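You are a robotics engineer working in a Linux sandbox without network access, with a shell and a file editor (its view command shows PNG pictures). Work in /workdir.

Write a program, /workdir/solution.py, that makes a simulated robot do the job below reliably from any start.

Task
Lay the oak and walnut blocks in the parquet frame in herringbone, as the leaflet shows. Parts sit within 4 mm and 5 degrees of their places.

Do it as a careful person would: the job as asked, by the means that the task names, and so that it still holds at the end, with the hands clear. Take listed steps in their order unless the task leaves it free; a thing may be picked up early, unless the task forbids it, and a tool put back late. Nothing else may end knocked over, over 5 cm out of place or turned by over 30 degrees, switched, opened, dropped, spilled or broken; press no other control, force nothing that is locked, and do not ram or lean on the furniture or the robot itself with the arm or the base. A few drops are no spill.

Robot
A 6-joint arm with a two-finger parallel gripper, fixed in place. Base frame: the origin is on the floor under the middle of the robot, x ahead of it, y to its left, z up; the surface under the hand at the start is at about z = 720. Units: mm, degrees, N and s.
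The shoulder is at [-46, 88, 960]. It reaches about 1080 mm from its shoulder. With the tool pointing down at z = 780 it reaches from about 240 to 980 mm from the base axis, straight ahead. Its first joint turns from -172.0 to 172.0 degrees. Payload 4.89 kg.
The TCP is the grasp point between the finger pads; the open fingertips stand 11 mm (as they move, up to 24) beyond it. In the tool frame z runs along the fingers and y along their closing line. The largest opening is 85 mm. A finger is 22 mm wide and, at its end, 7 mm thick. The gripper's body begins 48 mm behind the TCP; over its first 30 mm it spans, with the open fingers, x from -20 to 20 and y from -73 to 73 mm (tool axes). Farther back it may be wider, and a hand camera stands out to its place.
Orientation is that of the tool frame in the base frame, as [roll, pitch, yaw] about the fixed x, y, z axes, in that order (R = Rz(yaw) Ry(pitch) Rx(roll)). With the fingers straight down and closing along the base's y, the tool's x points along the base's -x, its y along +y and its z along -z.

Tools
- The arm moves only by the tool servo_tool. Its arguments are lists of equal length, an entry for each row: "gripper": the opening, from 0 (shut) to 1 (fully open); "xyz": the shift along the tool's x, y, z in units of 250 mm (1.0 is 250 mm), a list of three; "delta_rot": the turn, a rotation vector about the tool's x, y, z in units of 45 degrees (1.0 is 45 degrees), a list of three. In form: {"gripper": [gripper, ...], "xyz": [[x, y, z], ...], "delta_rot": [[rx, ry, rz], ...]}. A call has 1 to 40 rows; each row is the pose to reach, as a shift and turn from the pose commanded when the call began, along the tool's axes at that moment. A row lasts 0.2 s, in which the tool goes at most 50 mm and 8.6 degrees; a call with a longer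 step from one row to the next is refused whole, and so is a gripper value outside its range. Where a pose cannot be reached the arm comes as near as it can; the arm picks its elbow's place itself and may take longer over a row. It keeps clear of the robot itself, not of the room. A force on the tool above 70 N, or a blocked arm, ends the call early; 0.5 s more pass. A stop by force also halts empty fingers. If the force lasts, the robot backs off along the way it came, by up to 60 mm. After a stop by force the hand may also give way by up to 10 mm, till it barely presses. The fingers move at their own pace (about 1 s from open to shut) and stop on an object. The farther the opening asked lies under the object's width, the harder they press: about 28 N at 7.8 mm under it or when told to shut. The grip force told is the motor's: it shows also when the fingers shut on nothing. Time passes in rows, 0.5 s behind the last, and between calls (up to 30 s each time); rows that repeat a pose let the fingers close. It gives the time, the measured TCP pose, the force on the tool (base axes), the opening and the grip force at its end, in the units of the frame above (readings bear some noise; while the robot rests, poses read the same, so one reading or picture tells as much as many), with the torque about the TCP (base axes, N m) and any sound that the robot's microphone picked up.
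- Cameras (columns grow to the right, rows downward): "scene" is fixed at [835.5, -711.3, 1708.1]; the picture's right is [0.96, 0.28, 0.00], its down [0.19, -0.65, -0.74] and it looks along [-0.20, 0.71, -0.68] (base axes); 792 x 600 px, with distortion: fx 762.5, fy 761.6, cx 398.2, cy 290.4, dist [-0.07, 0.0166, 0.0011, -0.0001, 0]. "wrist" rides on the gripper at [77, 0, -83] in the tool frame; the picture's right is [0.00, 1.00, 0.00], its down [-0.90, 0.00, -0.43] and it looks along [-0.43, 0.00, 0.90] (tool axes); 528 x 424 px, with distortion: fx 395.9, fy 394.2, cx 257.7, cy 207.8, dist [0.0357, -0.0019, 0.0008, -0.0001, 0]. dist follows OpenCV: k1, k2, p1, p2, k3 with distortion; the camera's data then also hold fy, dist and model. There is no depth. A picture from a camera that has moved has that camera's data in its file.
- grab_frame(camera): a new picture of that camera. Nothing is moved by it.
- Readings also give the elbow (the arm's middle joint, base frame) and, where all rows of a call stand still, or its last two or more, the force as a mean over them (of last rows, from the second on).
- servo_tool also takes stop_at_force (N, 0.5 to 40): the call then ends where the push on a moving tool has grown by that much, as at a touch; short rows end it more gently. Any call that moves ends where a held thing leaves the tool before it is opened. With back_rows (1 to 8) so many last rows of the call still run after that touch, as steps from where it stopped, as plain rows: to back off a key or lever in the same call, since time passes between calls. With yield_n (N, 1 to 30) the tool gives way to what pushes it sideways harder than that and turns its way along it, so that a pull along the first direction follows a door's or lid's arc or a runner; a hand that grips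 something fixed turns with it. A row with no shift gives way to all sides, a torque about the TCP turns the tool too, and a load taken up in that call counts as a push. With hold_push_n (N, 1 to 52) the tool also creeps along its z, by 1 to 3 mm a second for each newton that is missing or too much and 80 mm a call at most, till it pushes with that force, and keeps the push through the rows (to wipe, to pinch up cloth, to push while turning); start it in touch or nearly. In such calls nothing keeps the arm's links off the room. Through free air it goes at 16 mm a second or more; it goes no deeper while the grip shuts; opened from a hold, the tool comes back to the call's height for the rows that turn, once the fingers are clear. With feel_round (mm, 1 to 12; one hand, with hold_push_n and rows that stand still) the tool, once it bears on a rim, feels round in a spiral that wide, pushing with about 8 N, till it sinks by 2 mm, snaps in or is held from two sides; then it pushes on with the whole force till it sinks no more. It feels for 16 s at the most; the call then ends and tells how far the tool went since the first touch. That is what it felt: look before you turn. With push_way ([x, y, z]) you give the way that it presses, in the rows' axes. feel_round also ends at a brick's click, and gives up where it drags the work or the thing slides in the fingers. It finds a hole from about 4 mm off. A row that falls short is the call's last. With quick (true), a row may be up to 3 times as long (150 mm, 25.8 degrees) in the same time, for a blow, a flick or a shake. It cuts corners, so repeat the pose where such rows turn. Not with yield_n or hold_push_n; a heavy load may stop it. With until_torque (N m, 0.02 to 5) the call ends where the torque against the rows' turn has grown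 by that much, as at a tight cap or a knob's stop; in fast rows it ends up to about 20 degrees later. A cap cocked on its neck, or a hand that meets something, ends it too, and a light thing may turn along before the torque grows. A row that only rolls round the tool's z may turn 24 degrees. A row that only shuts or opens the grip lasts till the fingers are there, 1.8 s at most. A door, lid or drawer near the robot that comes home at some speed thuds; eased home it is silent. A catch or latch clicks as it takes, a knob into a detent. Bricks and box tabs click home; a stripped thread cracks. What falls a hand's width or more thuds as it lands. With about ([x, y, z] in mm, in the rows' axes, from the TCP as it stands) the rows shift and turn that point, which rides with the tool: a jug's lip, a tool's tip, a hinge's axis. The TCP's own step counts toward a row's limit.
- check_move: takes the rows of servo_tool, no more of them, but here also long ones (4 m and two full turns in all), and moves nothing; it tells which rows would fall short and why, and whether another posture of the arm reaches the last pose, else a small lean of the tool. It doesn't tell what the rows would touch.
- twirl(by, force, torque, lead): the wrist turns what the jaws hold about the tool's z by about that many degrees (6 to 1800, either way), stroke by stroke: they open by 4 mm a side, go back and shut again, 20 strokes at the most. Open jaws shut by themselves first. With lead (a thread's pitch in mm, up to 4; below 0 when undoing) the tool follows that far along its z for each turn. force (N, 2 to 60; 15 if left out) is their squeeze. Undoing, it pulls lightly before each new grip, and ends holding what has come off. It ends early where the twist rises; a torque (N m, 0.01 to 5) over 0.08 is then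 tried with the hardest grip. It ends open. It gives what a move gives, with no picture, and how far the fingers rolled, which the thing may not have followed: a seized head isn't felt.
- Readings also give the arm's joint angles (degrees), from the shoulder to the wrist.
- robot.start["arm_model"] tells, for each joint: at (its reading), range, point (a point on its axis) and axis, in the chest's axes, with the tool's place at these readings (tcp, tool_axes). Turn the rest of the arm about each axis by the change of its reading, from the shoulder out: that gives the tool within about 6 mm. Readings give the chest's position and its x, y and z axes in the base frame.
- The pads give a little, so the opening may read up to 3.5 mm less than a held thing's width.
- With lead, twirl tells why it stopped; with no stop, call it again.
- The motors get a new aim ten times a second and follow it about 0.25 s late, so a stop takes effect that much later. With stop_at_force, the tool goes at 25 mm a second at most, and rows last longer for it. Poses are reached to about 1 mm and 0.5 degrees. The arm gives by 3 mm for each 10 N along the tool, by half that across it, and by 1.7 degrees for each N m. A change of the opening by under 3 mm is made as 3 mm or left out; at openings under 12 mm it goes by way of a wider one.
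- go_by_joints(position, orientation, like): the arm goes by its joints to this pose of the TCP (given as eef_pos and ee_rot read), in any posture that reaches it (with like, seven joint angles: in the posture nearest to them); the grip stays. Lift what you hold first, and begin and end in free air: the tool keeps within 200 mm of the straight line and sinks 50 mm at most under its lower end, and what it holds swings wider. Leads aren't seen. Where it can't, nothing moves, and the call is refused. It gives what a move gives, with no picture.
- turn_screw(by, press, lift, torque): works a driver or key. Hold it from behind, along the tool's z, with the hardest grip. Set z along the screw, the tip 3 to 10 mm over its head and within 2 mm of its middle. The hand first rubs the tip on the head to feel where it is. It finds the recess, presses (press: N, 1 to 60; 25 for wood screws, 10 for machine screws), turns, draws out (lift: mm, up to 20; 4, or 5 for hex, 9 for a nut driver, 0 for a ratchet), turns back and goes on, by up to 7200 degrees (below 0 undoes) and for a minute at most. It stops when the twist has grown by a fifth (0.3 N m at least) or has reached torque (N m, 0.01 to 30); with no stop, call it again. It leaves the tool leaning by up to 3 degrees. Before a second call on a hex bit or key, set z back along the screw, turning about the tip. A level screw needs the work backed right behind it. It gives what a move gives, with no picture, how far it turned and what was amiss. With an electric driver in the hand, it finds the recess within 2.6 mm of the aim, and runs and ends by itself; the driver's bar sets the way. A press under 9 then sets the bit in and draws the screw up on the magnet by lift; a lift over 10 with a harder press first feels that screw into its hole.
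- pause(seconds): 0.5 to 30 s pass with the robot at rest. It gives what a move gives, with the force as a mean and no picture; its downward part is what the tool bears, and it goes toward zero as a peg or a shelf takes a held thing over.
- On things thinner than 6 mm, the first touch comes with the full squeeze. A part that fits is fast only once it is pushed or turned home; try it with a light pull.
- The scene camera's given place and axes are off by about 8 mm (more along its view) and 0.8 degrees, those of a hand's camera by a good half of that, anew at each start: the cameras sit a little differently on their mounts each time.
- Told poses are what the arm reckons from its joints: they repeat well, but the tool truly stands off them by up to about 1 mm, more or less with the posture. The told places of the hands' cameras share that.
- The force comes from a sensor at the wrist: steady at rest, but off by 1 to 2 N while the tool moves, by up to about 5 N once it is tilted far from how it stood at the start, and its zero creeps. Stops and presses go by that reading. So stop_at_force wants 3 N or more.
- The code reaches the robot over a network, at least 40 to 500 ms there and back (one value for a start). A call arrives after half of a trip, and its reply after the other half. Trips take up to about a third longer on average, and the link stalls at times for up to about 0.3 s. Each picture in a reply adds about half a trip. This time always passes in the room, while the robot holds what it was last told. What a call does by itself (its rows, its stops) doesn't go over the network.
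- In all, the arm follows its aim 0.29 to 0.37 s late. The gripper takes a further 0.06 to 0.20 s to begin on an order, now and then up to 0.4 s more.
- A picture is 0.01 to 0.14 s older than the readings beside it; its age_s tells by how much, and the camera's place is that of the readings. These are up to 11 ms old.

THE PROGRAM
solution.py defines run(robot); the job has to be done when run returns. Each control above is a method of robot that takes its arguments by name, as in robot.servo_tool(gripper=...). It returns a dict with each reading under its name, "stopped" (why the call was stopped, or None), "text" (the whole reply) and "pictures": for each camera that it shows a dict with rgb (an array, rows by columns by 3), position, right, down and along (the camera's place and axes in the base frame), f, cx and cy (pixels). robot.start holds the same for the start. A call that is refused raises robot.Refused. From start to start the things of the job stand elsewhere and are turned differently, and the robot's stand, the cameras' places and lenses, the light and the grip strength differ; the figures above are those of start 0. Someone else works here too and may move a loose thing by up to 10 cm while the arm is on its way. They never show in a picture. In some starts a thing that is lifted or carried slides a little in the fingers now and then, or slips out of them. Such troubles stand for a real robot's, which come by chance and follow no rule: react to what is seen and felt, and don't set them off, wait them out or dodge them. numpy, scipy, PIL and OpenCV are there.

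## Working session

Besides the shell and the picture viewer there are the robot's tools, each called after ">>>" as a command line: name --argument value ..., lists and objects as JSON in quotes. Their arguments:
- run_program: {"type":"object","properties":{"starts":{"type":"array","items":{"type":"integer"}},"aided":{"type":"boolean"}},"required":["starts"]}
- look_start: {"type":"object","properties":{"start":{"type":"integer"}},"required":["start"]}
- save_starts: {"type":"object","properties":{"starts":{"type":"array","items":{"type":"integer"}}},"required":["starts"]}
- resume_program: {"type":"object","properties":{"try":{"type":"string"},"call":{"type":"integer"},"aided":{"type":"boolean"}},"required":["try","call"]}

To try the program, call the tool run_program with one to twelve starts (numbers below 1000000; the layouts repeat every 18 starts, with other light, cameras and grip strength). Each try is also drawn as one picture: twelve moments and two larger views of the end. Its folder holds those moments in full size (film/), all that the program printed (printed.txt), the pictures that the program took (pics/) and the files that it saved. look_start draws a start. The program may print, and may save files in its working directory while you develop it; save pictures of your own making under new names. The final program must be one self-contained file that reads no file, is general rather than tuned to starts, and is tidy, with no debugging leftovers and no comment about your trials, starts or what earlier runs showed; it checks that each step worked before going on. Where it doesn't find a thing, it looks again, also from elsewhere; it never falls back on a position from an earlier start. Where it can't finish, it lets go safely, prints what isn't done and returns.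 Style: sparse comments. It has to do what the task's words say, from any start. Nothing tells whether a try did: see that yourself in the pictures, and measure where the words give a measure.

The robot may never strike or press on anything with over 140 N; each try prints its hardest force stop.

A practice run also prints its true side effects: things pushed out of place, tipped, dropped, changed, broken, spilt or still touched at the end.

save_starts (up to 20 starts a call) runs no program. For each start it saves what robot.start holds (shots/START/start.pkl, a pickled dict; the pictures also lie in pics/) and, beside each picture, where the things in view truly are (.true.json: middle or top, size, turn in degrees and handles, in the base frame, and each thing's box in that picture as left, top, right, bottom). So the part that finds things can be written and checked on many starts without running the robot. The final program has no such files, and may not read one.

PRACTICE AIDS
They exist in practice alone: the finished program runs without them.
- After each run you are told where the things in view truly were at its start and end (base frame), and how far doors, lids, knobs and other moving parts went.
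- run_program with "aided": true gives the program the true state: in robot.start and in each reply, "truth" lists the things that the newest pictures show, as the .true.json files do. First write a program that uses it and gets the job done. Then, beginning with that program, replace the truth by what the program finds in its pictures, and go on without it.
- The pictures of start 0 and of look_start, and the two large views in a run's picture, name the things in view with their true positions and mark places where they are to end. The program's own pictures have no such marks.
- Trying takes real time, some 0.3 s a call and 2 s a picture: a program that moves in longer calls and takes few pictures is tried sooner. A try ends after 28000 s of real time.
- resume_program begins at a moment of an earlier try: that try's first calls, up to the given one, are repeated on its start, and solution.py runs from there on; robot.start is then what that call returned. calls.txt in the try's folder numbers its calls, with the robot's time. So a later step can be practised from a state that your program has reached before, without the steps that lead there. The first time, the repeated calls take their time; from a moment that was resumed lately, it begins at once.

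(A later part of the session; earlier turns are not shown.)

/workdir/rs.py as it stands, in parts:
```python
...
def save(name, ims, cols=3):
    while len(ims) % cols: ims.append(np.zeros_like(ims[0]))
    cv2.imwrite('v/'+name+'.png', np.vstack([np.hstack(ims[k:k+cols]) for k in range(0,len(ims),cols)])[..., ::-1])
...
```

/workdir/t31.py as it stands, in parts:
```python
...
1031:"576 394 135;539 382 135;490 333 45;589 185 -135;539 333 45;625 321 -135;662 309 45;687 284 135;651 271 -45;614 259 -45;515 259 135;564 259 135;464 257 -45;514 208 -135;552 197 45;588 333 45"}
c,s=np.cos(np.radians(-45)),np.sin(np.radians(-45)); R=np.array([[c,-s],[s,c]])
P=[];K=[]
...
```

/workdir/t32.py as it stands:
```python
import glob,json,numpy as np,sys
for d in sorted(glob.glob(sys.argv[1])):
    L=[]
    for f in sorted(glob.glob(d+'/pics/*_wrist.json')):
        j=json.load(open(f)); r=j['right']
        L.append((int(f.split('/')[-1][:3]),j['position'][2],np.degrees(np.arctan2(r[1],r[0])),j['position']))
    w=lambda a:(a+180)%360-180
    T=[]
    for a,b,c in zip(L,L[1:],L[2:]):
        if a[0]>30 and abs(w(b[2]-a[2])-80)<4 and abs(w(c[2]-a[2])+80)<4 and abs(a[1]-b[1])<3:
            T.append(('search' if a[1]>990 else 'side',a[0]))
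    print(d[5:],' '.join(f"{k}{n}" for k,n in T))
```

>>> run_program --starts '[1032,1033,1034,1035,1036,1037,1038,1039,1040,1041,1042,1043]'

```text
start 1032: the program ran to its end; ended at 921 s after 413 calls; force stops 0; side effects: none; picture: runs/027_start1032/film.png
truly, at the start (base frame, mm): short oak block middle [266.0, 560.0, 730.0], turned 128.0 degrees; square oak block middle [353.0, 532.0, 730.0], turned 152.0 degrees; long walnut block middle [663.0, 66.0, 730.0], turned 19.0 degrees; long walnut block middle [722.0, 144.0, 730.0], turned -51.0 degrees; long walnut block middle [792.0, 228.0, 730.0], turned 79.0 degrees; short walnut block middle [779.0, -58.0, 730.0], turned 172.0 degrees; square walnut block middle [906.0, 162.0, 730.0], turned 68.0 degrees; square oak block middle [609.0, 572.0, 730.0], turned 33.0 degrees; short oak block middle [596.0, 681.0, 730.0], turned 138.0 degrees; long oak block middle [393.0, 612.0, 730.0], turned -57.0 degrees; long oak block middle [428.0, 444.0, 730.0], turned -39.0 degrees; long oak block middle [519.0, 523.0, 730.0], turned -57.0 degrees; long oak block middle [382.0, 373.0, 730.0], turned -58.0 degrees; square walnut block middle [853.0, 289.0, 730.0], turned -135.0 degrees; short walnut block middle [844.0, 3.0, 730.0], turned -67.0 degrees; long walnut block middle [761.0, 384.0, 730.0], turned 131.0 degrees
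truly, at the end (base frame, mm): short oak block middle [686.0, 307.0, 750.0], turned -45.0 degrees; square oak block middle [723.0, 319.0, 750.0], turned 135.0 degrees; long walnut block middle [624.0, 220.0, 750.0], turned 45.0 degrees; long walnut block middle [624.0, 368.0, 750.0], turned 45.0 degrees; long walnut block middle [526.0, 368.0, 750.0], turned 45.0 degrees; short walnut block middle [587.0, 232.0, 750.0], turned -135.0 degrees; square walnut block middle [550.0, 245.0, 750.0], turned 45.0 degrees; square oak block middle [575.0, 417.0, 750.0], turned -45.0 degrees; short oak block middle [612.0, 430.0, 750.0], turned 135.0 degrees; long oak block middle [501.0, 294.0, 750.0], turned 135.0 degrees; long oak block middle [649.0, 294.0, 750.0], turned -45.0 degrees; long oak block middle [599.0, 294.0, 750.0], turned 135.0 degrees; long oak block middle [550.0, 294.0, 750.0], turned 135.0 degrees; square walnut block middle [698.0, 343.0, 750.0], turned -135.0 degrees; short walnut block middle [661.0, 356.0, 750.0], turned 45.0 degrees; long walnut block middle [575.0, 368.0, 750.0], turned -135.0 degrees
All 16 blocks are laid.

start 1033: the program ran to its end; ended at 843 s after 445 calls; force stops 0; side effects: none; picture: runs/027_start1033/film.png
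truly, at the start (base frame, mm): short oak block middle [244.0, 628.0, 730.0], turned 27.0 degrees; square oak block middle [635.0, 596.0, 730.0], turned -87.0 degrees; long walnut block middle [591.0, 166.0, 730.0], turned 140.0 degrees; long walnut block middle [670.0, 266.0, 730.0], turned -46.0 degrees; long walnut block middle [795.0, 433.0, 730.0], turned 113.0 degrees; short walnut block middle [739.0, 101.0, 730.0], turned -167.0 degrees; square walnut block middle [938.0, 395.0, 730.0], turned -160.0 degrees; square oak block middle [169.0, 692.0, 730.0], turned -33.0 degrees; short oak block middle [529.0, 868.0, 730.0], turned 169.0 degrees; long oak block middle [271.0, 772.0, 730.0], turned -167.0 degrees; long oak block middle [345.0, 541.0, 730.0], turned 32.0 degrees; long oak block middle [381.0, 650.0, 730.0], turned -52.0 degrees; long oak block middle [433.0, 698.0, 730.0], turned -38.0 degrees; square walnut block middle [579.0, 265.0, 730.0], turned -26.0 degrees; short walnut block middle [802.0, 218.0, 730.0], turned -7.0 degrees; long walnut block middle [755.0, 348.0, 730.0], turned -23.0 degrees
truly, at the end (base frame, mm): short oak block middle [541.0, 571.0, 750.0], turned -45.0 degrees; square oak block middle [504.0, 559.0, 750.0], turned -45.0 degrees; long walnut block middle [553.0, 361.0, 750.0], turned -135.0 degrees; long walnut block middle [504.0, 509.0, 750.0], turned 45.0 degrees; long walnut block middle [455.0, 509.0, 750.0], turned -135.0 degrees; short walnut block middle [516.0, 373.0, 750.0], turned -135.0 degrees; square walnut block middle [480.0, 386.0, 750.0], turned -135.0 degrees; square oak block middle [652.0, 460.0, 750.0], turned -45.0 degrees; short oak block middle [615.0, 448.0, 750.0], turned 135.0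 degrees; long oak block middle [430.0, 435.0, 750.0], turned 135.0 degrees; long oak block middle [578.0, 435.0, 750.0], turned -45.0 degrees; long oak block middle [529.0, 435.0, 750.0], turned 135.0 degrees; long oak block middle [479.0, 435.0, 750.0], turned 135.0 degrees; square walnut block middle [627.0, 485.0, 750.0], turned 45.0 degrees; short walnut block middle [590.0, 497.0, 750.0], turned 45.0 degrees; long walnut block middle [553.0, 509.0, 750.0], turned 45.0 degrees
All 16 blocks are laid.

start 1034: the program ran to its end; ended at 698 s after 397 calls; force stops 0; side effects: none; picture: runs/027_start1034/film.png
truly, at the start (base frame, mm): short oak block middle [518.0, 638.0, 730.0], turned -10.0 degrees; square oak block middle [619.0, 605.0, 730.0], turned 54.0 degrees; long walnut block middle [639.0, 185.0, 730.0], turned 103.0 degrees; long walnut block middle [741.0, 142.0, 730.0], turned -116.0 degrees; long walnut block middle [500.0, 247.0, 730.0], turned -39.0 degrees; short walnut block middle [715.0, 316.0, 730.0], turned 17.0 degrees; square walnut block middle [686.0, 70.0, 730.0], turned -42.0 degrees; square oak block middle [406.0, 566.0, 730.0], turned 140.0 degrees; short oak block middle [303.0, 622.0, 730.0], turned -43.0 degrees; long oak block middle [594.0, 716.0, 730.0], turned 37.0 degrees; long oak block middle [413.0, 852.0, 730.0], turned 29.0 degrees; long oak block middle [271.0, 780.0, 730.0], turned -118.0 degrees; long oak block middle [389.0, 358.0, 730.0], turned 131.0 degrees; square walnut block middle [790.0, 427.0, 730.0], turned 119.0 degrees; short walnut block middle [826.0, 343.0, 730.0], turned -7.0 degrees; long walnut block middle [909.0, 218.0, 730.0], turned 61.0 degrees
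truly, at the end (base frame, mm): short oak block middle [576.0, 536.0, 750.0], turned -45.0 degrees; square oak block middle [539.0, 524.0, 750.0], turned -45.0 degrees; long walnut block middle [589.0, 474.0, 750.0], turned -135.0 degrees; long walnut block middle [490.0, 474.0, 750.0], turned -135.0 degrees; long walnut block middle [539.0, 474.0, 750.0], turned 45.0 degrees; short walnut block middle [626.0, 462.0, 750.0], turned 45.0 degrees; square walnut block middle [515.0, 351.0, 750.0], turned 45.0 degrees; square oak block middle [688.0, 425.0, 750.0], turned 135.0 degrees; short oak block middle [651.0, 413.0, 750.0], turned 135.0 degrees; long oak block middle [564.0, 400.0, 750.0], turned -45.0 degrees; long oak block middle [515.0, 400.0, 750.0], turned -45.0 degrees; long oak block middle [466.0, 400.0, 750.0], turned 135.0 degrees; long oak block middle [614.0, 401.0, 750.0], turned 135.0 degrees; square walnut block middle [663.0, 450.0, 750.0], turned 45.0 degrees; short walnut block middle [552.0, 338.0, 750.0], turned 45.0 degrees; long walnut block middle [589.0, 327.0, 750.0], turned 45.0 degrees
All 16 blocks are laid.

start 1035: the program ran to its end; ended at 730 s after 397 calls; force stops 0; side effects: none; picture: runs/027_start1035/film.png
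truly, at the start (base frame, mm): short oak block middle [161.0, 568.0, 730.0], turned -173.0 degrees; square oak block middle [319.0, 747.0, 730.0], turned 163.0 degrees; long walnut block middle [658.0, 113.0, 730.0], turned -39.0 degrees; long walnut block middle [568.0, 106.0, 730.0], turned 145.0 degrees; long walnut block middle [729.0, 177.0, 730.0], turned -136.0 degrees; short walnut block middle [779.0, 273.0, 730.0], turned -18.0 degrees; square walnut block middle [864.0, 51.0, 730.0], turned -173.0 degrees; square oak block middle [265.0, 494.0, 730.0], turned -130.0 degrees; short oak block middle [348.0, 628.0, 730.0], turned 56.0 degrees; long oak block middle [353.0, 322.0, 730.0], turned -41.0 degrees; long oak block middle [371.0, 446.0, 730.0], turned 158.0 degrees; long oak block middle [470.0, 536.0, 730.0], turned -71.0 degrees; long oak block middle [486.0, 687.0, 730.0], turned -103.0 degrees; square walnut block middle [913.0, 252.0, 730.0], turned -123.0 degrees; short walnut block middle [873.0, 147.0, 730.0], turned -57.0 degrees; long walnut block middle [668.0, 12.0, 730.0], turned -36.0 degrees
truly, at the end (base frame, mm): short oak block middle [652.0, 341.0, 750.0], turned -45.0 degrees; square oak block middle [688.0, 353.0, 750.0], turned 135.0 degrees; long walnut block middle [490.0, 403.0, 750.0], turned 45.0 degrees; long walnut block middle [589.0, 403.0, 750.0], turned -135.0 degrees; long walnut block middle [539.0, 403.0, 750.0], turned -135.0 degrees; short walnut block middle [626.0, 391.0, 750.0], turned 45.0 degrees; square walnut block middle [514.0, 279.0, 750.0], turned -135.0 degrees; square oak block middle [540.0, 453.0, 750.0], turned 135.0 degrees; short oak block middle [576.0, 465.0, 750.0], turned -45.0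 degrees; long oak block middle [564.0, 329.0, 750.0], turned -45.0 degrees; long oak block middle [515.0, 329.0, 750.0], turned 135.0 degrees; long oak block middle [614.0, 329.0, 750.0], turned 135.0 degrees; long oak block middle [466.0, 329.0, 750.0], turned 135.0 degrees; square walnut block middle [663.0, 379.0, 750.0], turned -135.0 degrees; short walnut block middle [552.0, 268.0, 750.0], turned 45.0 degrees; long walnut block middle [589.0, 255.0, 750.0], turned 45.0 degrees
All 16 blocks are laid.

start 1036: the program ran to its end; ended at 1229 s after 536 calls; force stops 0; side effects: none; picture: runs/027_start1036/film.png
truly, at the start (base frame, mm): short oak block middle [204.0, 643.0, 730.0], turned -54.0 degrees; square oak block middle [531.0, 613.0, 730.0], turned -38.0 degrees; long walnut block middle [970.0, 294.0, 730.0], turned 139.0 degrees; long walnut block middle [720.0, 289.0, 730.0], turned -44.0 degrees; long walnut block middle [748.0, 185.0, 730.0], turned 57.0 degrees; short walnut block middle [896.0, 206.0, 730.0], turned 89.0 degrees; square walnut block middle [864.0, 362.0, 730.0], turned -166.0 degrees; square oak block middle [367.0, 603.0, 730.0], turned -24.0 degrees; short oak block middle [285.0, 683.0, 730.0], turned -35.0 degrees; long oak block middle [402.0, 535.0, 730.0], turned -154.0 degrees; long oak block middle [422.0, 688.0, 730.0], turned 118.0 degrees; long oak block middle [500.0, 804.0, 730.0], turned 12.0 degrees; long oak block middle [578.0, 718.0, 730.0], turned 144.0 degrees; square walnut block middle [789.0, 392.0, 730.0], turned -89.0 degrees; short walnut block middle [785.0, 87.0, 730.0], turned 170.0 degrees; long walnut block middle [731.0, 557.0, 730.0], turned 132.0 degrees
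truly, at the end (base frame, mm): short oak block middle [686.0, 448.0, 750.0], turned 135.0 degrees; square oak block middle [575.0, 559.0, 750.0], turned -45.0 degrees; long walnut block middle [624.0, 360.0, 750.0], turned -135.0 degrees; long walnut block middle [624.0, 509.0, 750.0], turned 45.0 degrees; long walnut block middle [526.0, 509.0, 750.0], turned 45.0 degrees; short walnut block middle [661.0, 497.0, 750.0], turned 45.0 degrees; square walnut block middle [550.0, 385.0, 750.0], turned -135.0 degrees; square oak block middle [723.0, 460.0, 750.0], turned -45.0 degrees; short oak block middle [612.0, 571.0, 750.0], turned 135.0 degrees; long oak block middle [649.0, 435.0, 750.0], turned 135.0 degrees; long oak block middle [550.0, 435.0, 750.0], turned -45.0 degrees; long oak block middle [501.0, 435.0, 750.0], turned -45.0 degrees; long oak block middle [600.0, 435.0, 750.0], turned 135.0 degrees; square walnut block middle [698.0, 485.0, 750.0], turned -135.0 degrees; short walnut block middle [587.0, 374.0, 750.0], turned -135.0 degrees; long walnut block middle [575.0, 509.0, 750.0], turned -135.0 degrees
All 16 blocks are laid.

start 1037: the program ran to its end; ended at 1111 s after 503 calls; force stops 0; side effects: none; picture: runs/027_start1037/film.png
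truly, at the start (base frame, mm): short oak block middle [301.0, 528.0, 730.0], turned 53.0 degrees; square oak block middle [363.0, 422.0, 730.0], turned 125.0 degrees; long walnut block middle [700.0, 140.0, 730.0], turned -46.0 degrees; long walnut block middle [995.0, 325.0, 730.0], turned -59.0 degrees; long walnut block middle [871.0, 283.0, 730.0], turned 150.0 degrees; short walnut block middle [802.0, 74.0, 730.0], turned -50.0 degrees; square walnut block middle [735.0, 16.0, 730.0], turned 13.0 degrees; square oak block middle [597.0, 558.0, 730.0], turned 43.0 degrees; short oak block middle [399.0, 580.0, 730.0], turned 146.0 degrees; long oak block middle [456.0, 480.0, 730.0], turned -59.0 degrees; long oak block middle [255.0, 601.0, 730.0], turned -125.0 degrees; long oak block middle [448.0, 684.0, 730.0], turned -159.0 degrees; long oak block middle [537.0, 654.0, 730.0], turned 53.0 degrees; square walnut block middle [851.0, 146.0, 730.0], turned -141.0 degrees; short walnut block middle [960.0, 170.0, 730.0], turned 98.0 degrees; long walnut block middle [777.0, 200.0, 730.0], turned 129.0 degrees
truly, at the end (base frame, mm): short oak block middle [721.0, 342.0, 750.0], turned -45.0 degrees; square oak block middle [758.0, 354.0, 750.0], turned 135.0 degrees; long walnut block middle [659.0, 403.0, 750.0], turned 45.0 degrees; long walnut block middle [660.0, 255.0, 750.0], turned 45.0 degrees; long walnut block middle [561.0, 403.0, 750.0], turned -135.0 degrees; short walnut block middle [696.0, 391.0, 750.0], turned 45.0 degrees; square walnut block middle [586.0, 280.0, 750.0], turned 45.0 degrees; square oak block middle [610.0, 453.0, 750.0], turned -45.0 degrees; short oak block middle [647.0, 465.0, 750.0], turned 135.0 degrees;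 long oak block middle [685.0, 329.0, 750.0], turned 135.0 degrees; long oak block middle [536.0, 329.0, 750.0], turned 135.0 degrees; long oak block middle [585.0, 329.0, 750.0], turned 135.0 degrees; long oak block middle [635.0, 329.0, 750.0], turned -45.0 degrees; square walnut block middle [733.0, 379.0, 750.0], turned -135.0 degrees; short walnut block middle [623.0, 268.0, 750.0], turned -135.0 degrees; long walnut block middle [610.0, 403.0, 750.0], turned -135.0 degrees
All 16 blocks are laid.

start 1038: the program ran to its end; ended at 827 s after 432 calls; force stops 0; side effects: none; picture: runs/027_start1038/film.png
truly, at the start (base frame, mm): short oak block middle [281.0, 847.0, 730.0], turned -124.0 degrees; square oak block middle [457.0, 835.0, 730.0], turned 162.0 degrees; long walnut block middle [722.0, 307.0, 730.0], turned -13.0 degrees; long walnut block middle [804.0, 195.0, 730.0], turned -165.0 degrees; long walnut block middle [770.0, 423.0, 730.0], turned 27.0 degrees; short walnut block middle [719.0, 140.0, 730.0], turned -33.0 degrees; square walnut block middle [609.0, 236.0, 730.0], turned -13.0 degrees; square oak block middle [433.0, 609.0, 730.0], turned -51.0 degrees; short oak block middle [311.0, 711.0, 730.0], turned -138.0 degrees; long oak block middle [375.0, 530.0, 730.0], turned -128.0 degrees; long oak block middle [624.0, 670.0, 730.0], turned 140.0 degrees; long oak block middle [440.0, 737.0, 730.0], turned -28.0 degrees; long oak block middle [225.0, 622.0, 730.0], turned 129.0 degrees; square walnut block middle [860.0, 284.0, 730.0], turned -26.0 degrees; short walnut block middle [893.0, 419.0, 730.0], turned -159.0 degrees; long walnut block middle [741.0, 556.0, 730.0], turned 149.0 degrees
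truly, at the end (base frame, mm): short oak block middle [651.0, 482.0, 750.0], turned 135.0 degrees; square oak block middle [687.0, 496.0, 750.0], turned 135.0 degrees; long walnut block middle [490.0, 545.0, 750.0], turned 45.0 degrees; long walnut block middle [588.0, 396.0, 750.0], turned -135.0 degrees; long walnut block middle [588.0, 545.0, 750.0], turned 45.0 degrees; short walnut block middle [625.0, 532.0, 750.0], turned 45.0 degrees; square walnut block middle [662.0, 520.0, 750.0], turned 45.0 degrees; square oak block middle [539.0, 594.0, 750.0], turned -45.0 degrees; short oak block middle [576.0, 606.0, 750.0], turned 135.0 degrees; long oak block middle [564.0, 471.0, 750.0], turned 135.0 degrees; long oak block middle [614.0, 471.0, 750.0], turned 135.0 degrees; long oak block middle [515.0, 471.0, 750.0], turned -45.0 degrees; long oak block middle [466.0, 470.0, 750.0], turned -45.0 degrees; square walnut block middle [515.0, 421.0, 750.0], turned 45.0 degrees; short walnut block middle [551.0, 409.0, 750.0], turned -135.0 degrees; long walnut block middle [539.0, 545.0, 750.0], turned -135.0 degrees
All 16 blocks are laid.

start 1039: the program ran to its end; ended at 792 s after 401 calls; force stops 0; side effects: none; picture: runs/027_start1039/film.png
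truly, at the start (base frame, mm): short oak block middle [399.0, 603.0, 730.0], turned 60.0 degrees; square oak block middle [301.0, 568.0, 730.0], turned 62.0 degrees; long walnut block middle [653.0, 141.0, 730.0], turned 162.0 degrees; long walnut block middle [586.0, 79.0, 730.0], turned -55.0 degrees; long walnut block middle [428.0, 177.0, 730.0], turned 128.0 degrees; short walnut block middle [864.0, 217.0, 730.0], turned -19.0 degrees; square walnut block middle [675.0, 23.0, 730.0], turned 118.0 degrees; square oak block middle [513.0, 702.0, 730.0], turned -128.0 degrees; short oak block middle [231.0, 519.0, 730.0], turned 65.0 degrees; long oak block middle [280.0, 376.0, 730.0], turned -32.0 degrees; long oak block middle [377.0, 439.0, 730.0], turned -41.0 degrees; long oak block middle [409.0, 487.0, 730.0], turned -45.0 degrees; long oak block middle [502.0, 572.0, 730.0], turned -87.0 degrees; square walnut block middle [782.0, 35.0, 730.0], turned 146.0 degrees; short walnut block middle [831.0, 140.0, 730.0], turned -62.0 degrees; long walnut block middle [736.0, 201.0, 730.0], turned -84.0 degrees
truly, at the end (base frame, mm): short oak block middle [541.0, 430.0, 750.0], turned -45.0 degrees; square oak block middle [504.0, 418.0, 750.0], turned -45.0 degrees; long walnut block middle [553.0, 368.0, 750.0], turned -135.0 degrees; long walnut block middle [554.0, 221.0, 750.0], turned 45.0 degrees; long walnut block middle [504.0, 369.0, 750.0], turned -135.0 degrees; short walnut block middle [590.0, 356.0, 750.0], turned 45.0 degrees; square walnut block middle [627.0, 344.0, 750.0], turned 45.0 degrees; square oak block middle [653.0, 319.0, 750.0], turned 135.0 degrees; short oak block middle [615.0, 307.0, 750.0], turned -45.0 degrees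; long oak block middle [430.0, 294.0, 750.0], turned -45.0 degrees; long oak block middle [578.0, 295.0, 750.0], turned -45.0 degrees; long oak block middle [529.0, 295.0, 750.0], turned -45.0 degrees; long oak block middle [479.0, 295.0, 750.0], turned 135.0 degrees; square walnut block middle [479.0, 245.0, 750.0], turned -135.0 degrees; short walnut block middle [517.0, 233.0, 750.0], turned 45.0 degrees; long walnut block middle [455.0, 369.0, 750.0], turned -135.0 degrees
All 16 blocks are laid.

start 1040: the program ran to its end; ended at 860 s after 470 calls; force stops 0; side effects: none; picture: runs/027_start1040/film.png
truly, at the start (base frame, mm): short oak block middle [253.0, 597.0, 730.0], turned -15.0 degrees; square oak block middle [300.0, 450.0, 730.0], turned 0.0 degrees; long walnut block middle [641.0, 151.0, 730.0], turned -56.0 degrees; long walnut block middle [823.0, 101.0, 730.0], turned -153.0 degrees; long walnut block middle [761.0, 208.0, 730.0], turned -12.0 degrees; short walnut block middle [720.0, 63.0, 730.0], turned 130.0 degrees; square walnut block middle [1027.0, 270.0, 730.0], turned 174.0 degrees; square oak block middle [543.0, 732.0, 730.0], turned 71.0 degrees; short oak block middle [394.0, 789.0, 730.0], turned -3.0 degrees; long oak block middle [382.0, 468.0, 730.0], turned -50.0 degrees; long oak block middle [456.0, 554.0, 730.0], turned -28.0 degrees; long oak block middle [349.0, 637.0, 730.0], turned -46.0 degrees; long oak block middle [493.0, 629.0, 730.0], turned -62.0 degrees; square walnut block middle [809.0, 290.0, 730.0], turned 173.0 degrees; short walnut block middle [902.0, 201.0, 730.0], turned 170.0 degrees; long walnut block middle [958.0, 381.0, 730.0], turned 34.0 degrees
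truly, at the end (base frame, mm): short oak block middle [612.0, 500.0, 750.0], turned -45.0 degrees; square oak block middle [575.0, 488.0, 750.0], turned -45.0 degrees; long walnut block middle [575.0, 439.0, 750.0], turned 45.0 degrees; long walnut block middle [526.0, 439.0, 750.0], turned -135.0 degrees; long walnut block middle [624.0, 439.0, 750.0], turned 45.0 degrees; short walnut block middle [661.0, 426.0, 750.0], turned -135.0 degrees; square walnut block middle [550.0, 315.0, 750.0], turned -135.0 degrees; square oak block middle [723.0, 389.0, 750.0], turned 135.0 degrees; short oak block middle [686.0, 377.0, 750.0], turned 135.0 degrees; long oak block middle [599.0, 365.0, 750.0], turned 135.0 degrees; long oak block middle [649.0, 365.0, 750.0], turned -45.0 degrees; long oak block middle [501.0, 364.0, 750.0], turned 135.0 degrees; long oak block middle [550.0, 365.0, 750.0], turned 135.0 degrees; square walnut block middle [698.0, 414.0, 750.0], turned -135.0 degrees; short walnut block middle [587.0, 303.0, 750.0], turned -135.0 degrees; long walnut block middle [623.0, 290.0, 750.0], turned 45.0 degrees
All 16 blocks are laid.

start 1041: the program ran to its end; ended at 762 s after 414 calls; force stops 0; side effects: none; picture: runs/027_start1041/film.png
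truly, at the start (base frame, mm): short oak block middle [221.0, 794.0, 730.0], turned -160.0 degrees; square oak block middle [513.0, 678.0, 730.0], turned 6.0 degrees; long walnut block middle [624.0, 278.0, 730.0], turned -54.0 degrees; long walnut block middle [692.0, 386.0, 730.0], turned -144.0 degrees; long walnut block middle [762.0, 134.0, 730.0], turned -143.0 degrees; short walnut block middle [870.0, 358.0, 730.0], turned -53.0 degrees; square walnut block middle [510.0, 302.0, 730.0], turned 148.0 degrees; square oak block middle [447.0, 736.0, 730.0], turned 106.0 degrees; short oak block middle [358.0, 570.0, 730.0], turned -166.0 degrees; long oak block middle [242.0, 603.0, 730.0], turned -39.0 degrees; long oak block middle [421.0, 643.0, 730.0], turned -32.0 degrees; long oak block middle [367.0, 852.0, 730.0], turned 143.0 degrees; long oak block middle [705.0, 592.0, 730.0], turned 120.0 degrees; square walnut block middle [776.0, 453.0, 730.0], turned -95.0 degrees; short walnut block middle [764.0, 262.0, 730.0], turned -6.0 degrees; long walnut block middle [925.0, 492.0, 730.0], turned 31.0 degrees
truly, at the end (base frame, mm): short oak block middle [650.0, 484.0, 750.0], turned 135.0 degrees; square oak block middle [539.0, 594.0, 750.0], turned -45.0 degrees; long walnut block middle [588.0, 545.0, 750.0], turned 45.0 degrees; long walnut block middle [539.0, 545.0, 750.0], turned -135.0 degrees; long walnut block middle [490.0, 545.0, 750.0], turned -135.0 degrees; short walnut block middle [552.0, 409.0, 750.0], turned 45.0 degrees; square walnut block middle [662.0, 521.0, 750.0], turned 45.0 degrees; square oak block middle [687.0, 496.0, 750.0], turned 135.0 degrees; short oak block middle [576.0, 606.0, 750.0], turned 135.0 degrees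; long oak block middle [514.0, 471.0, 750.0], turned 135.0 degrees; long oak block middle [564.0, 471.0, 750.0], turned -45.0 degrees; long oak block middle [465.0, 470.0, 750.0], turned -45.0 degrees; long oak block middle [614.0, 471.0, 750.0], turned -45.0 degrees; square walnut block middle [513.0, 420.0, 750.0], turned -135.0 degrees; short walnut block middle [625.0, 533.0, 750.0], turned 45.0 degrees; long walnut block middle [589.0, 396.0, 750.0], turned 46.0 degrees
All 16 blocks are laid.

start 1042: the program ran to its end; ended at 799 s after 430 calls; force stops 0; side effects: none; picture: runs/027_start1042/film.png
truly, at the start (base frame, mm): short oak block middle [318.0, 454.0, 730.0], turned 21.0 degrees; square oak block middle [424.0, 323.0, 730.0], turned -49.0 degrees; long walnut block middle [628.0, 213.0, 730.0], turned -119.0 degrees; long walnut block middle [858.0, 309.0, 730.0], turned 45.0 degrees; long walnut block middle [734.0, 271.0, 730.0], turned -50.0 degrees; short walnut block middle [700.0, 154.0, 730.0], turned 37.0 degrees; square walnut block middle [730.0, 95.0, 730.0], turned -143.0 degrees; square oak block middle [326.0, 689.0, 730.0], turned -176.0 degrees; short oak block middle [240.0, 716.0, 730.0], turned 1.0 degrees; long oak block middle [477.0, 670.0, 730.0], turned -15.0 degrees; long oak block middle [375.0, 514.0, 730.0], turned -45.0 degrees; long oak block middle [403.0, 589.0, 730.0], turned -63.0 degrees; long oak block middle [452.0, 838.0, 730.0], turned 29.0 degrees; square walnut block middle [978.0, 260.0, 730.0], turned -97.0 degrees; short walnut block middle [845.0, 144.0, 730.0], turned 30.0 degrees; long walnut block middle [835.0, 432.0, 730.0], turned -114.0 degrees
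truly, at the end (base frame, mm): short oak block middle [577.0, 535.0, 750.0], turned -45.0 degrees; square oak block middle [540.0, 523.0, 750.0], turned -45.0 degrees; long walnut block middle [540.0, 474.0, 750.0], turned -135.0 degrees; long walnut block middle [589.0, 326.0, 750.0], turned 45.0 degrees; long walnut block middle [589.0, 474.0, 750.0], turned 45.0 degrees; short walnut block middle [626.0, 461.0, 750.0], turned 45.0 degrees; square walnut block middle [663.0, 449.0, 750.0], turned -135.0 degrees; square oak block middle [688.0, 424.0, 750.0], turned 135.0 degrees; short oak block middle [651.0, 412.0, 750.0], turned 135.0 degrees; long oak block middle [515.0, 400.0, 750.0], turned -45.0 degrees; long oak block middle [614.0, 400.0, 750.0], turned 135.0 degrees; long oak block middle [564.0, 400.0, 750.0], turned 135.0 degrees; long oak block middle [465.0, 399.0, 750.0], turned -45.0 degrees; square walnut block middle [514.0, 349.0, 750.0], turned -135.0 degrees; short walnut block middle [552.0, 338.0, 750.0], turned 45.0 degrees; long walnut block middle [490.0, 474.0, 750.0], turned -135.0 degrees
All 16 blocks are laid.

start 1043: the program ran to its end; ended at 915 s after 493 calls; force stops 0; side effects: none; picture: runs/027_start1043/film.png
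truly, at the start (base frame, mm): short oak block middle [562.0, 762.0, 730.0], turned 109.0 degrees; square oak block middle [548.0, 519.0, 730.0], turned 99.0 degrees; long walnut block middle [700.0, 142.0, 730.0], turned -55.0 degrees; long walnut block middle [871.0, 17.0, 730.0], turned -150.0 degrees; long walnut block middle [790.0, 264.0, 730.0], turned -144.0 degrees; short walnut block middle [859.0, 177.0, 730.0], turned -19.0 degrees; square walnut block middle [779.0, 49.0, 730.0], turned -145.0 degrees; square oak block middle [489.0, 649.0, 730.0], turned -74.0 degrees; short oak block middle [325.0, 579.0, 730.0], turned 83.0 degrees; long oak block middle [384.0, 466.0, 730.0], turned -61.0 degrees; long oak block middle [866.0, 459.0, 730.0], turned 133.0 degrees; long oak block middle [460.0, 492.0, 730.0], turned -42.0 degrees; long oak block middle [590.0, 637.0, 730.0], turned 56.0 degrees; square walnut block middle [990.0, 173.0, 730.0], turned -126.0 degrees; short walnut block middle [1051.0, 238.0, 730.0], turned -125.0 degrees; long walnut block middle [948.0, 257.0, 730.0], turned 32.0 degrees
truly, at the end (base frame, mm): short oak block middle [756.0, 377.0, 750.0], turned -45.0 degrees; square oak block middle [646.0, 488.0, 750.0], turned 135.0 degrees; long walnut block middle [695.0, 438.0, 750.0], turned 45.0 degrees; long walnut block middle [695.0, 290.0, 750.0], turned -135.0 degrees; long walnut block middle [645.0, 439.0, 750.0], turned -135.0 degrees; short walnut block middle [732.0, 426.0, 750.0], turned 45.0 degrees; square walnut block middle [769.0, 414.0, 750.0], turned -135.0 degrees; square oak block middle [793.0, 390.0, 750.0], turned -45.0 degrees; short oak block middle [682.0, 500.0, 750.0], turned -45.0 degrees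; long oak block middle [621.0, 364.0, 750.0], turned 135.0 degrees; long oak block middle [572.0, 364.0, 750.0], turned 135.0 degrees; long oak block middle [720.0, 365.0, 750.0], turned -45.0 degrees; long oak block middle [670.0, 365.0, 750.0], turned -45.0 degrees; square walnut block middle [621.0, 315.0, 750.0], turned -135.0 degrees; short walnut block middle [658.0, 303.0, 750.0], turned -135.0 degrees; long walnut block middle [596.0, 439.0, 750.0], turned 45.0 degrees
All 16 blocks are laid.
```

```bash
cd /workdir && python3 - <<'E'
s=open('t31.py').read()
a=s.index('E={'); b=s.index('c,s=np.cos')
new='''E={
1032:"686 307 -45;723 319 135;624 220 45;624 368 45;526 368 45;587 232 -135;550 245 45;575 417 -45;612 430 135;501 294 135;649 294 -45;599 294 135;550 294 135;698 343 -135;661 356 45;575 368 -135",
1033:"541 571 -45;504 559 -45;553 361 -135;504 509 45;455 509 -135;516 373 -135;480 386 -135;652 460 -45;615 448 135;430 435 135;578 435 -45;529 435 135;479 435 135;627 485 45;590 497 45;553 509 45",
1034:"576 536 -45;539 524 -45;589 474 -135;490 474 -135;539 474 45;626 462 45;515 351 45;688 425 135;651 413 135;564 400 -45;515 400 -45;466 400 135;614 401 135;663 450 45;552 338 45;589 327 45",
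1035:"652 341 -45;688 353 135;490 403 45;589 403 -135;539 403 -135;626 391 45;514 279 -135;540 453 135;576 465 -45;564 329 -45;515 329 135;614 329 135;466 329 135;663 379 -135;552 268 45;589 255 45",
1036:"686 448 135;575 559 -45;624 360 -135;624 509 45;526 509 45;661 497 45;550 385 -135;723 460 -45;612 571 135;649 435 135;550 435 -45;501 435 -45;600 435 135;698 485 -135;587 374 -135;575 509 -135",
1037:"721 342 -45;758 354 135;659 403 45;660 255 45;561 403 -135;696 391 45;586 280 45;610 453 -45;647 465 135;685 329 135;536 329 135;585 329 135;635 329 -45;733 379 -135;623 268 -135;610 403 -135",
1038:"651 482 135;687 496 135;490 545 45;588 396 -135;588 545 45;625 532 45;662 520 45;539 594 -45;576 606 135;564 471 135;614 471 135;515 471 -45;466 470 -45;515 421 45;551 409 -135;539 545 -135",
1039:"541 430 -45;504 418 -45;553 368 -135;554 221 45;504 369 -135;590 356 45;627 344 45;653 319 135;615 307 -45;430 294 -45;578 295 -45;529 295 -45;479 295 135;479 245 -135;517 233 45;455 369 -135",
1040:"612 500 -45;575 488 -45;575 439 45;526 439 -135;624 439 45;661 426 -135;550 315 -135;723 389 135;686 377 135;599 365 135;649 365 -45;501 364 135;550 365 135;698 414 -135;587 303 -135;623 290 45",
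1041:"650 484 135;539 594 -45;588 545 45;539 545 -135;490 545 -135;552 409 45;662 521 45;687 496 135;576 606 135;514 471 135;564 471 -45;465 470 -45;614 471 -45;513 420 -135;625 533 45;589 396 46",
1042:"577 535 -45;540 523 -45;540 474 -135;589 326 45;589 474 45;626 461 45;663 449 -135;688 424 135;651 412 135;515 400 -45;614 400 135;564 400 135;465 399 -45;514 349 -135;552 338 45;490 474 -135",
1043:"756 377 -45;646 488 135;695 438 45;695 290 -135;645 439 -135;732 426 45;769 414 -135;793 390 -45;682 500 -45;621 364 135;572 364 135;720 365 -45;670 365 -45;621 315 -135;658 303 -135;596 439 45"}
'''
open('t33.py','w').write(s[:a]+new+s[b:])
E
python3 t33.py; python3 t32.py 'runs/027_*'
python3 - <<'E'
from PIL import Image, ImageDraw
import glob
W=Image.new('RGB',(4*400,3*320))
for n,s in enumerate(range(1032,1044)):
    f=sorted(glob.glob(f'/workdir/runs/027_start{s}/pics/*wrist*.png'))
    im=Image.open(f[-1]).convert('RGB').resize((400,320)); ImageDraw.Draw(im).text((4,4),f"{s} ({len(f)})",fill=(255,255,0))
    W.paste(im,(n%4*400,n//4*320))
W.save('/workdir/v/end027.png')
E
cmp solution.py final_v2.py && cmp solution.py runs/027_start1043/solution.py && echo same; grep -n '#' solution.py; sed -n 1,12p solution.py
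```

```text
1032 pattern middle [599.5 318.7] worst off pattern 0.8 mm worst yaw 0.0
1033 pattern middle [528.6 459.8] worst off pattern 1.0 mm worst yaw 0.0
1034 pattern middle [564.2 425. ] worst off pattern 1.0 mm worst yaw 0.0
1035 pattern middle [564.3 353.7] worst off pattern 1.2 mm worst yaw 0.0
1036 pattern middle [599.5 459.8] worst off pattern 0.9 mm worst yaw 0.0
1037 pattern middle [634.8 353.9] worst off pattern 0.9 mm worst yaw 0.0
1038 pattern middle [563.8 495.3] worst off pattern 1.3 mm worst yaw 0.0
1039 pattern middle [528.7 319.3] worst off pattern 0.9 mm worst yaw 0.0
1040 pattern middle [599.4 389.3] worst off pattern 1.2 mm worst yaw 0.0
1041 pattern middle [563.7 495.5] worst off pattern 1.7 mm worst yaw 1.0
1042 pattern middle [564.3 424.3] worst off pattern 1.3 mm worst yaw 0.0
1043 pattern middle [670.2 389.2] worst off pattern 1.2 mm worst yaw 0.0
027_start1032 search78
027_start1033 search263 search405 search422
027_start1034 
027_start1035 
027_start1036 search187 search204 search225 side239 search276 side290 search324 side531 search565
027_start1037 search336 side350 side379 search437 side451 search461 search481 side494 search529
027_start1038 search237 search432
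027_start1039 
027_start1040 search390 search408 search425 search492
027_start1041 search436
027_start1042 search387 search403
027_start1043 search45 search276 search394 search435 search452 search493
same
12:FACE_BEVEL, UNDER_BEVEL = (0.7, 0.7), (1.3, 2.6)    # width and height
14:# The frame, about the middle of its floor: x to the right, y away from the label.
20:GRIP_DEPTH = 7.0            # shallow, so that the fingertips stay above the neighbouring blocks
21:GRIP_ROOM = 9.0             # by which the open fingers are wider than the block
23:CRUISE = 92.0               # the TCP's least height over the table while it travels
24:ROLL_LEANS = (40.0, -50.0)  # from one to the other, the hand gives a block a quarter turn
25:PLAYS = (4.5, 10.0, 18.0)   # a block comes down this far from its place and is then slid home
27:# wood, first column, first row (from the far left corner), length in cells
40:# ---------------------------------------------------------------- geometry
90:# Points within a box, as weights of its corners.
147:# ---------------------------------------------------------------- pictures
531:    # Only where a block stands is there wood in the picture at every height.
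678:# ---------------------------------------------------------------- the arm
815:# ---------------------------------------------------------------- the bench
818:# tips: where the fingertips go; plain: the block can be laid straight from this grip
835:        self.patches = []   # where wood showed but no whole block
836:        self.bumps = []     # grips on the way to which the fingers met something
1096:# ---------------------------------------------------------------- the job
1102:        self.held = None        # the block in the fingers, with its pose in the tool's axes
1103:        self.grain = 0          # the bearing of its grain from its own x
1104:        self.plain = False      # whether it can be laid straight from this grip
1105:        self.undersides = []    # how clearly its bevel showed each time that it was turned over
1106:        self.fallen = set()     # the kinds of which a block has fallen and may lie upside down
1107:        self.traces = []        # where to look for blocks that were lost from sight
1108:        self.doubts = []        # finds that the pictures bear out only in part
1109:        self.blanks = []        # where a block seemed to be but the fingers found none
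1186:    # ------------------------------------------------------------ getting to know the bench
1252:    # ------------------------------------------------------------ finding a block
1264:            # From one side alone, a block that stands on its edge can pass for a flat one.
1327:    # ------------------------------------------------------------ moving a block about
1448:    # ------------------------------------------------------------ laying it
1474:        # In doubt it is turned over, and the two faces are compared.
1521:        # First between the rim's height and that of the laid blocks, then below the rim.
1591:    # ------------------------------------------------------------ the whole
"""Lays the oak and walnut blocks in the parquet frame, in the order of the leaflet."""
import copy
from collections import Counter, namedtuple

import cv2
import numpy as np
from scipy.spatial.transform import Rotation

UP = np.array([0.0, 0.0, 1.0])
TABLE = 720.0
CELL, THICK, BEVEL = 35.0, 20.0, 1.5
FACE_BEVEL, UNDER_BEVEL = (0.7, 0.7), (1.3, 2.6)    # width and height
```

View /workdir/v/end027.png

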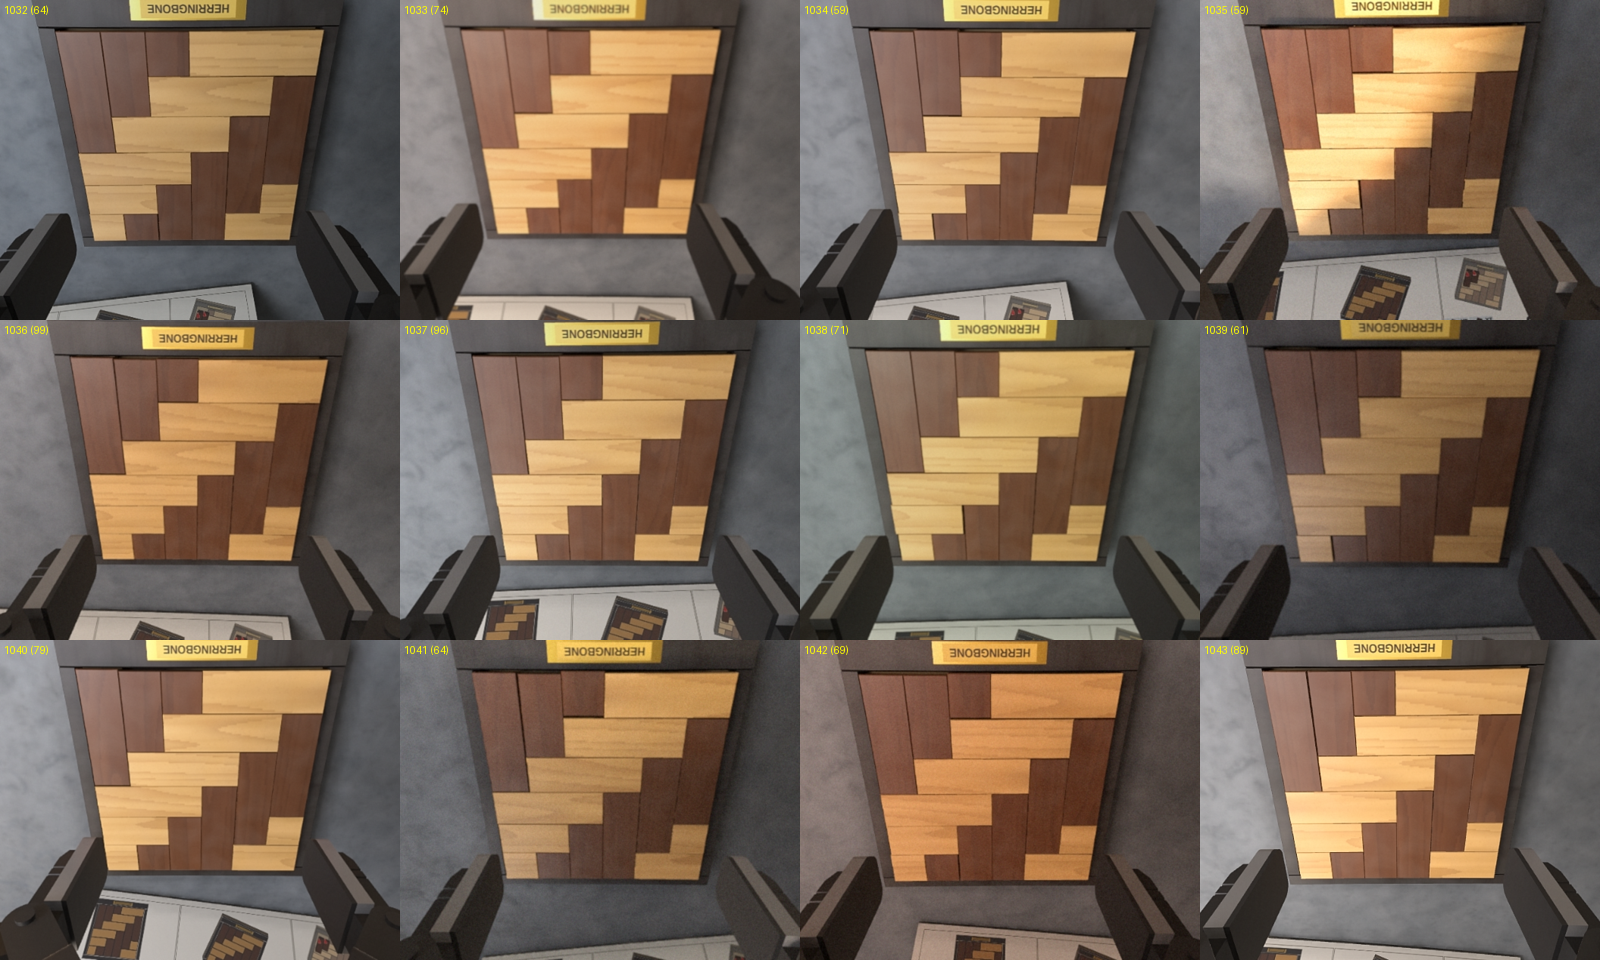

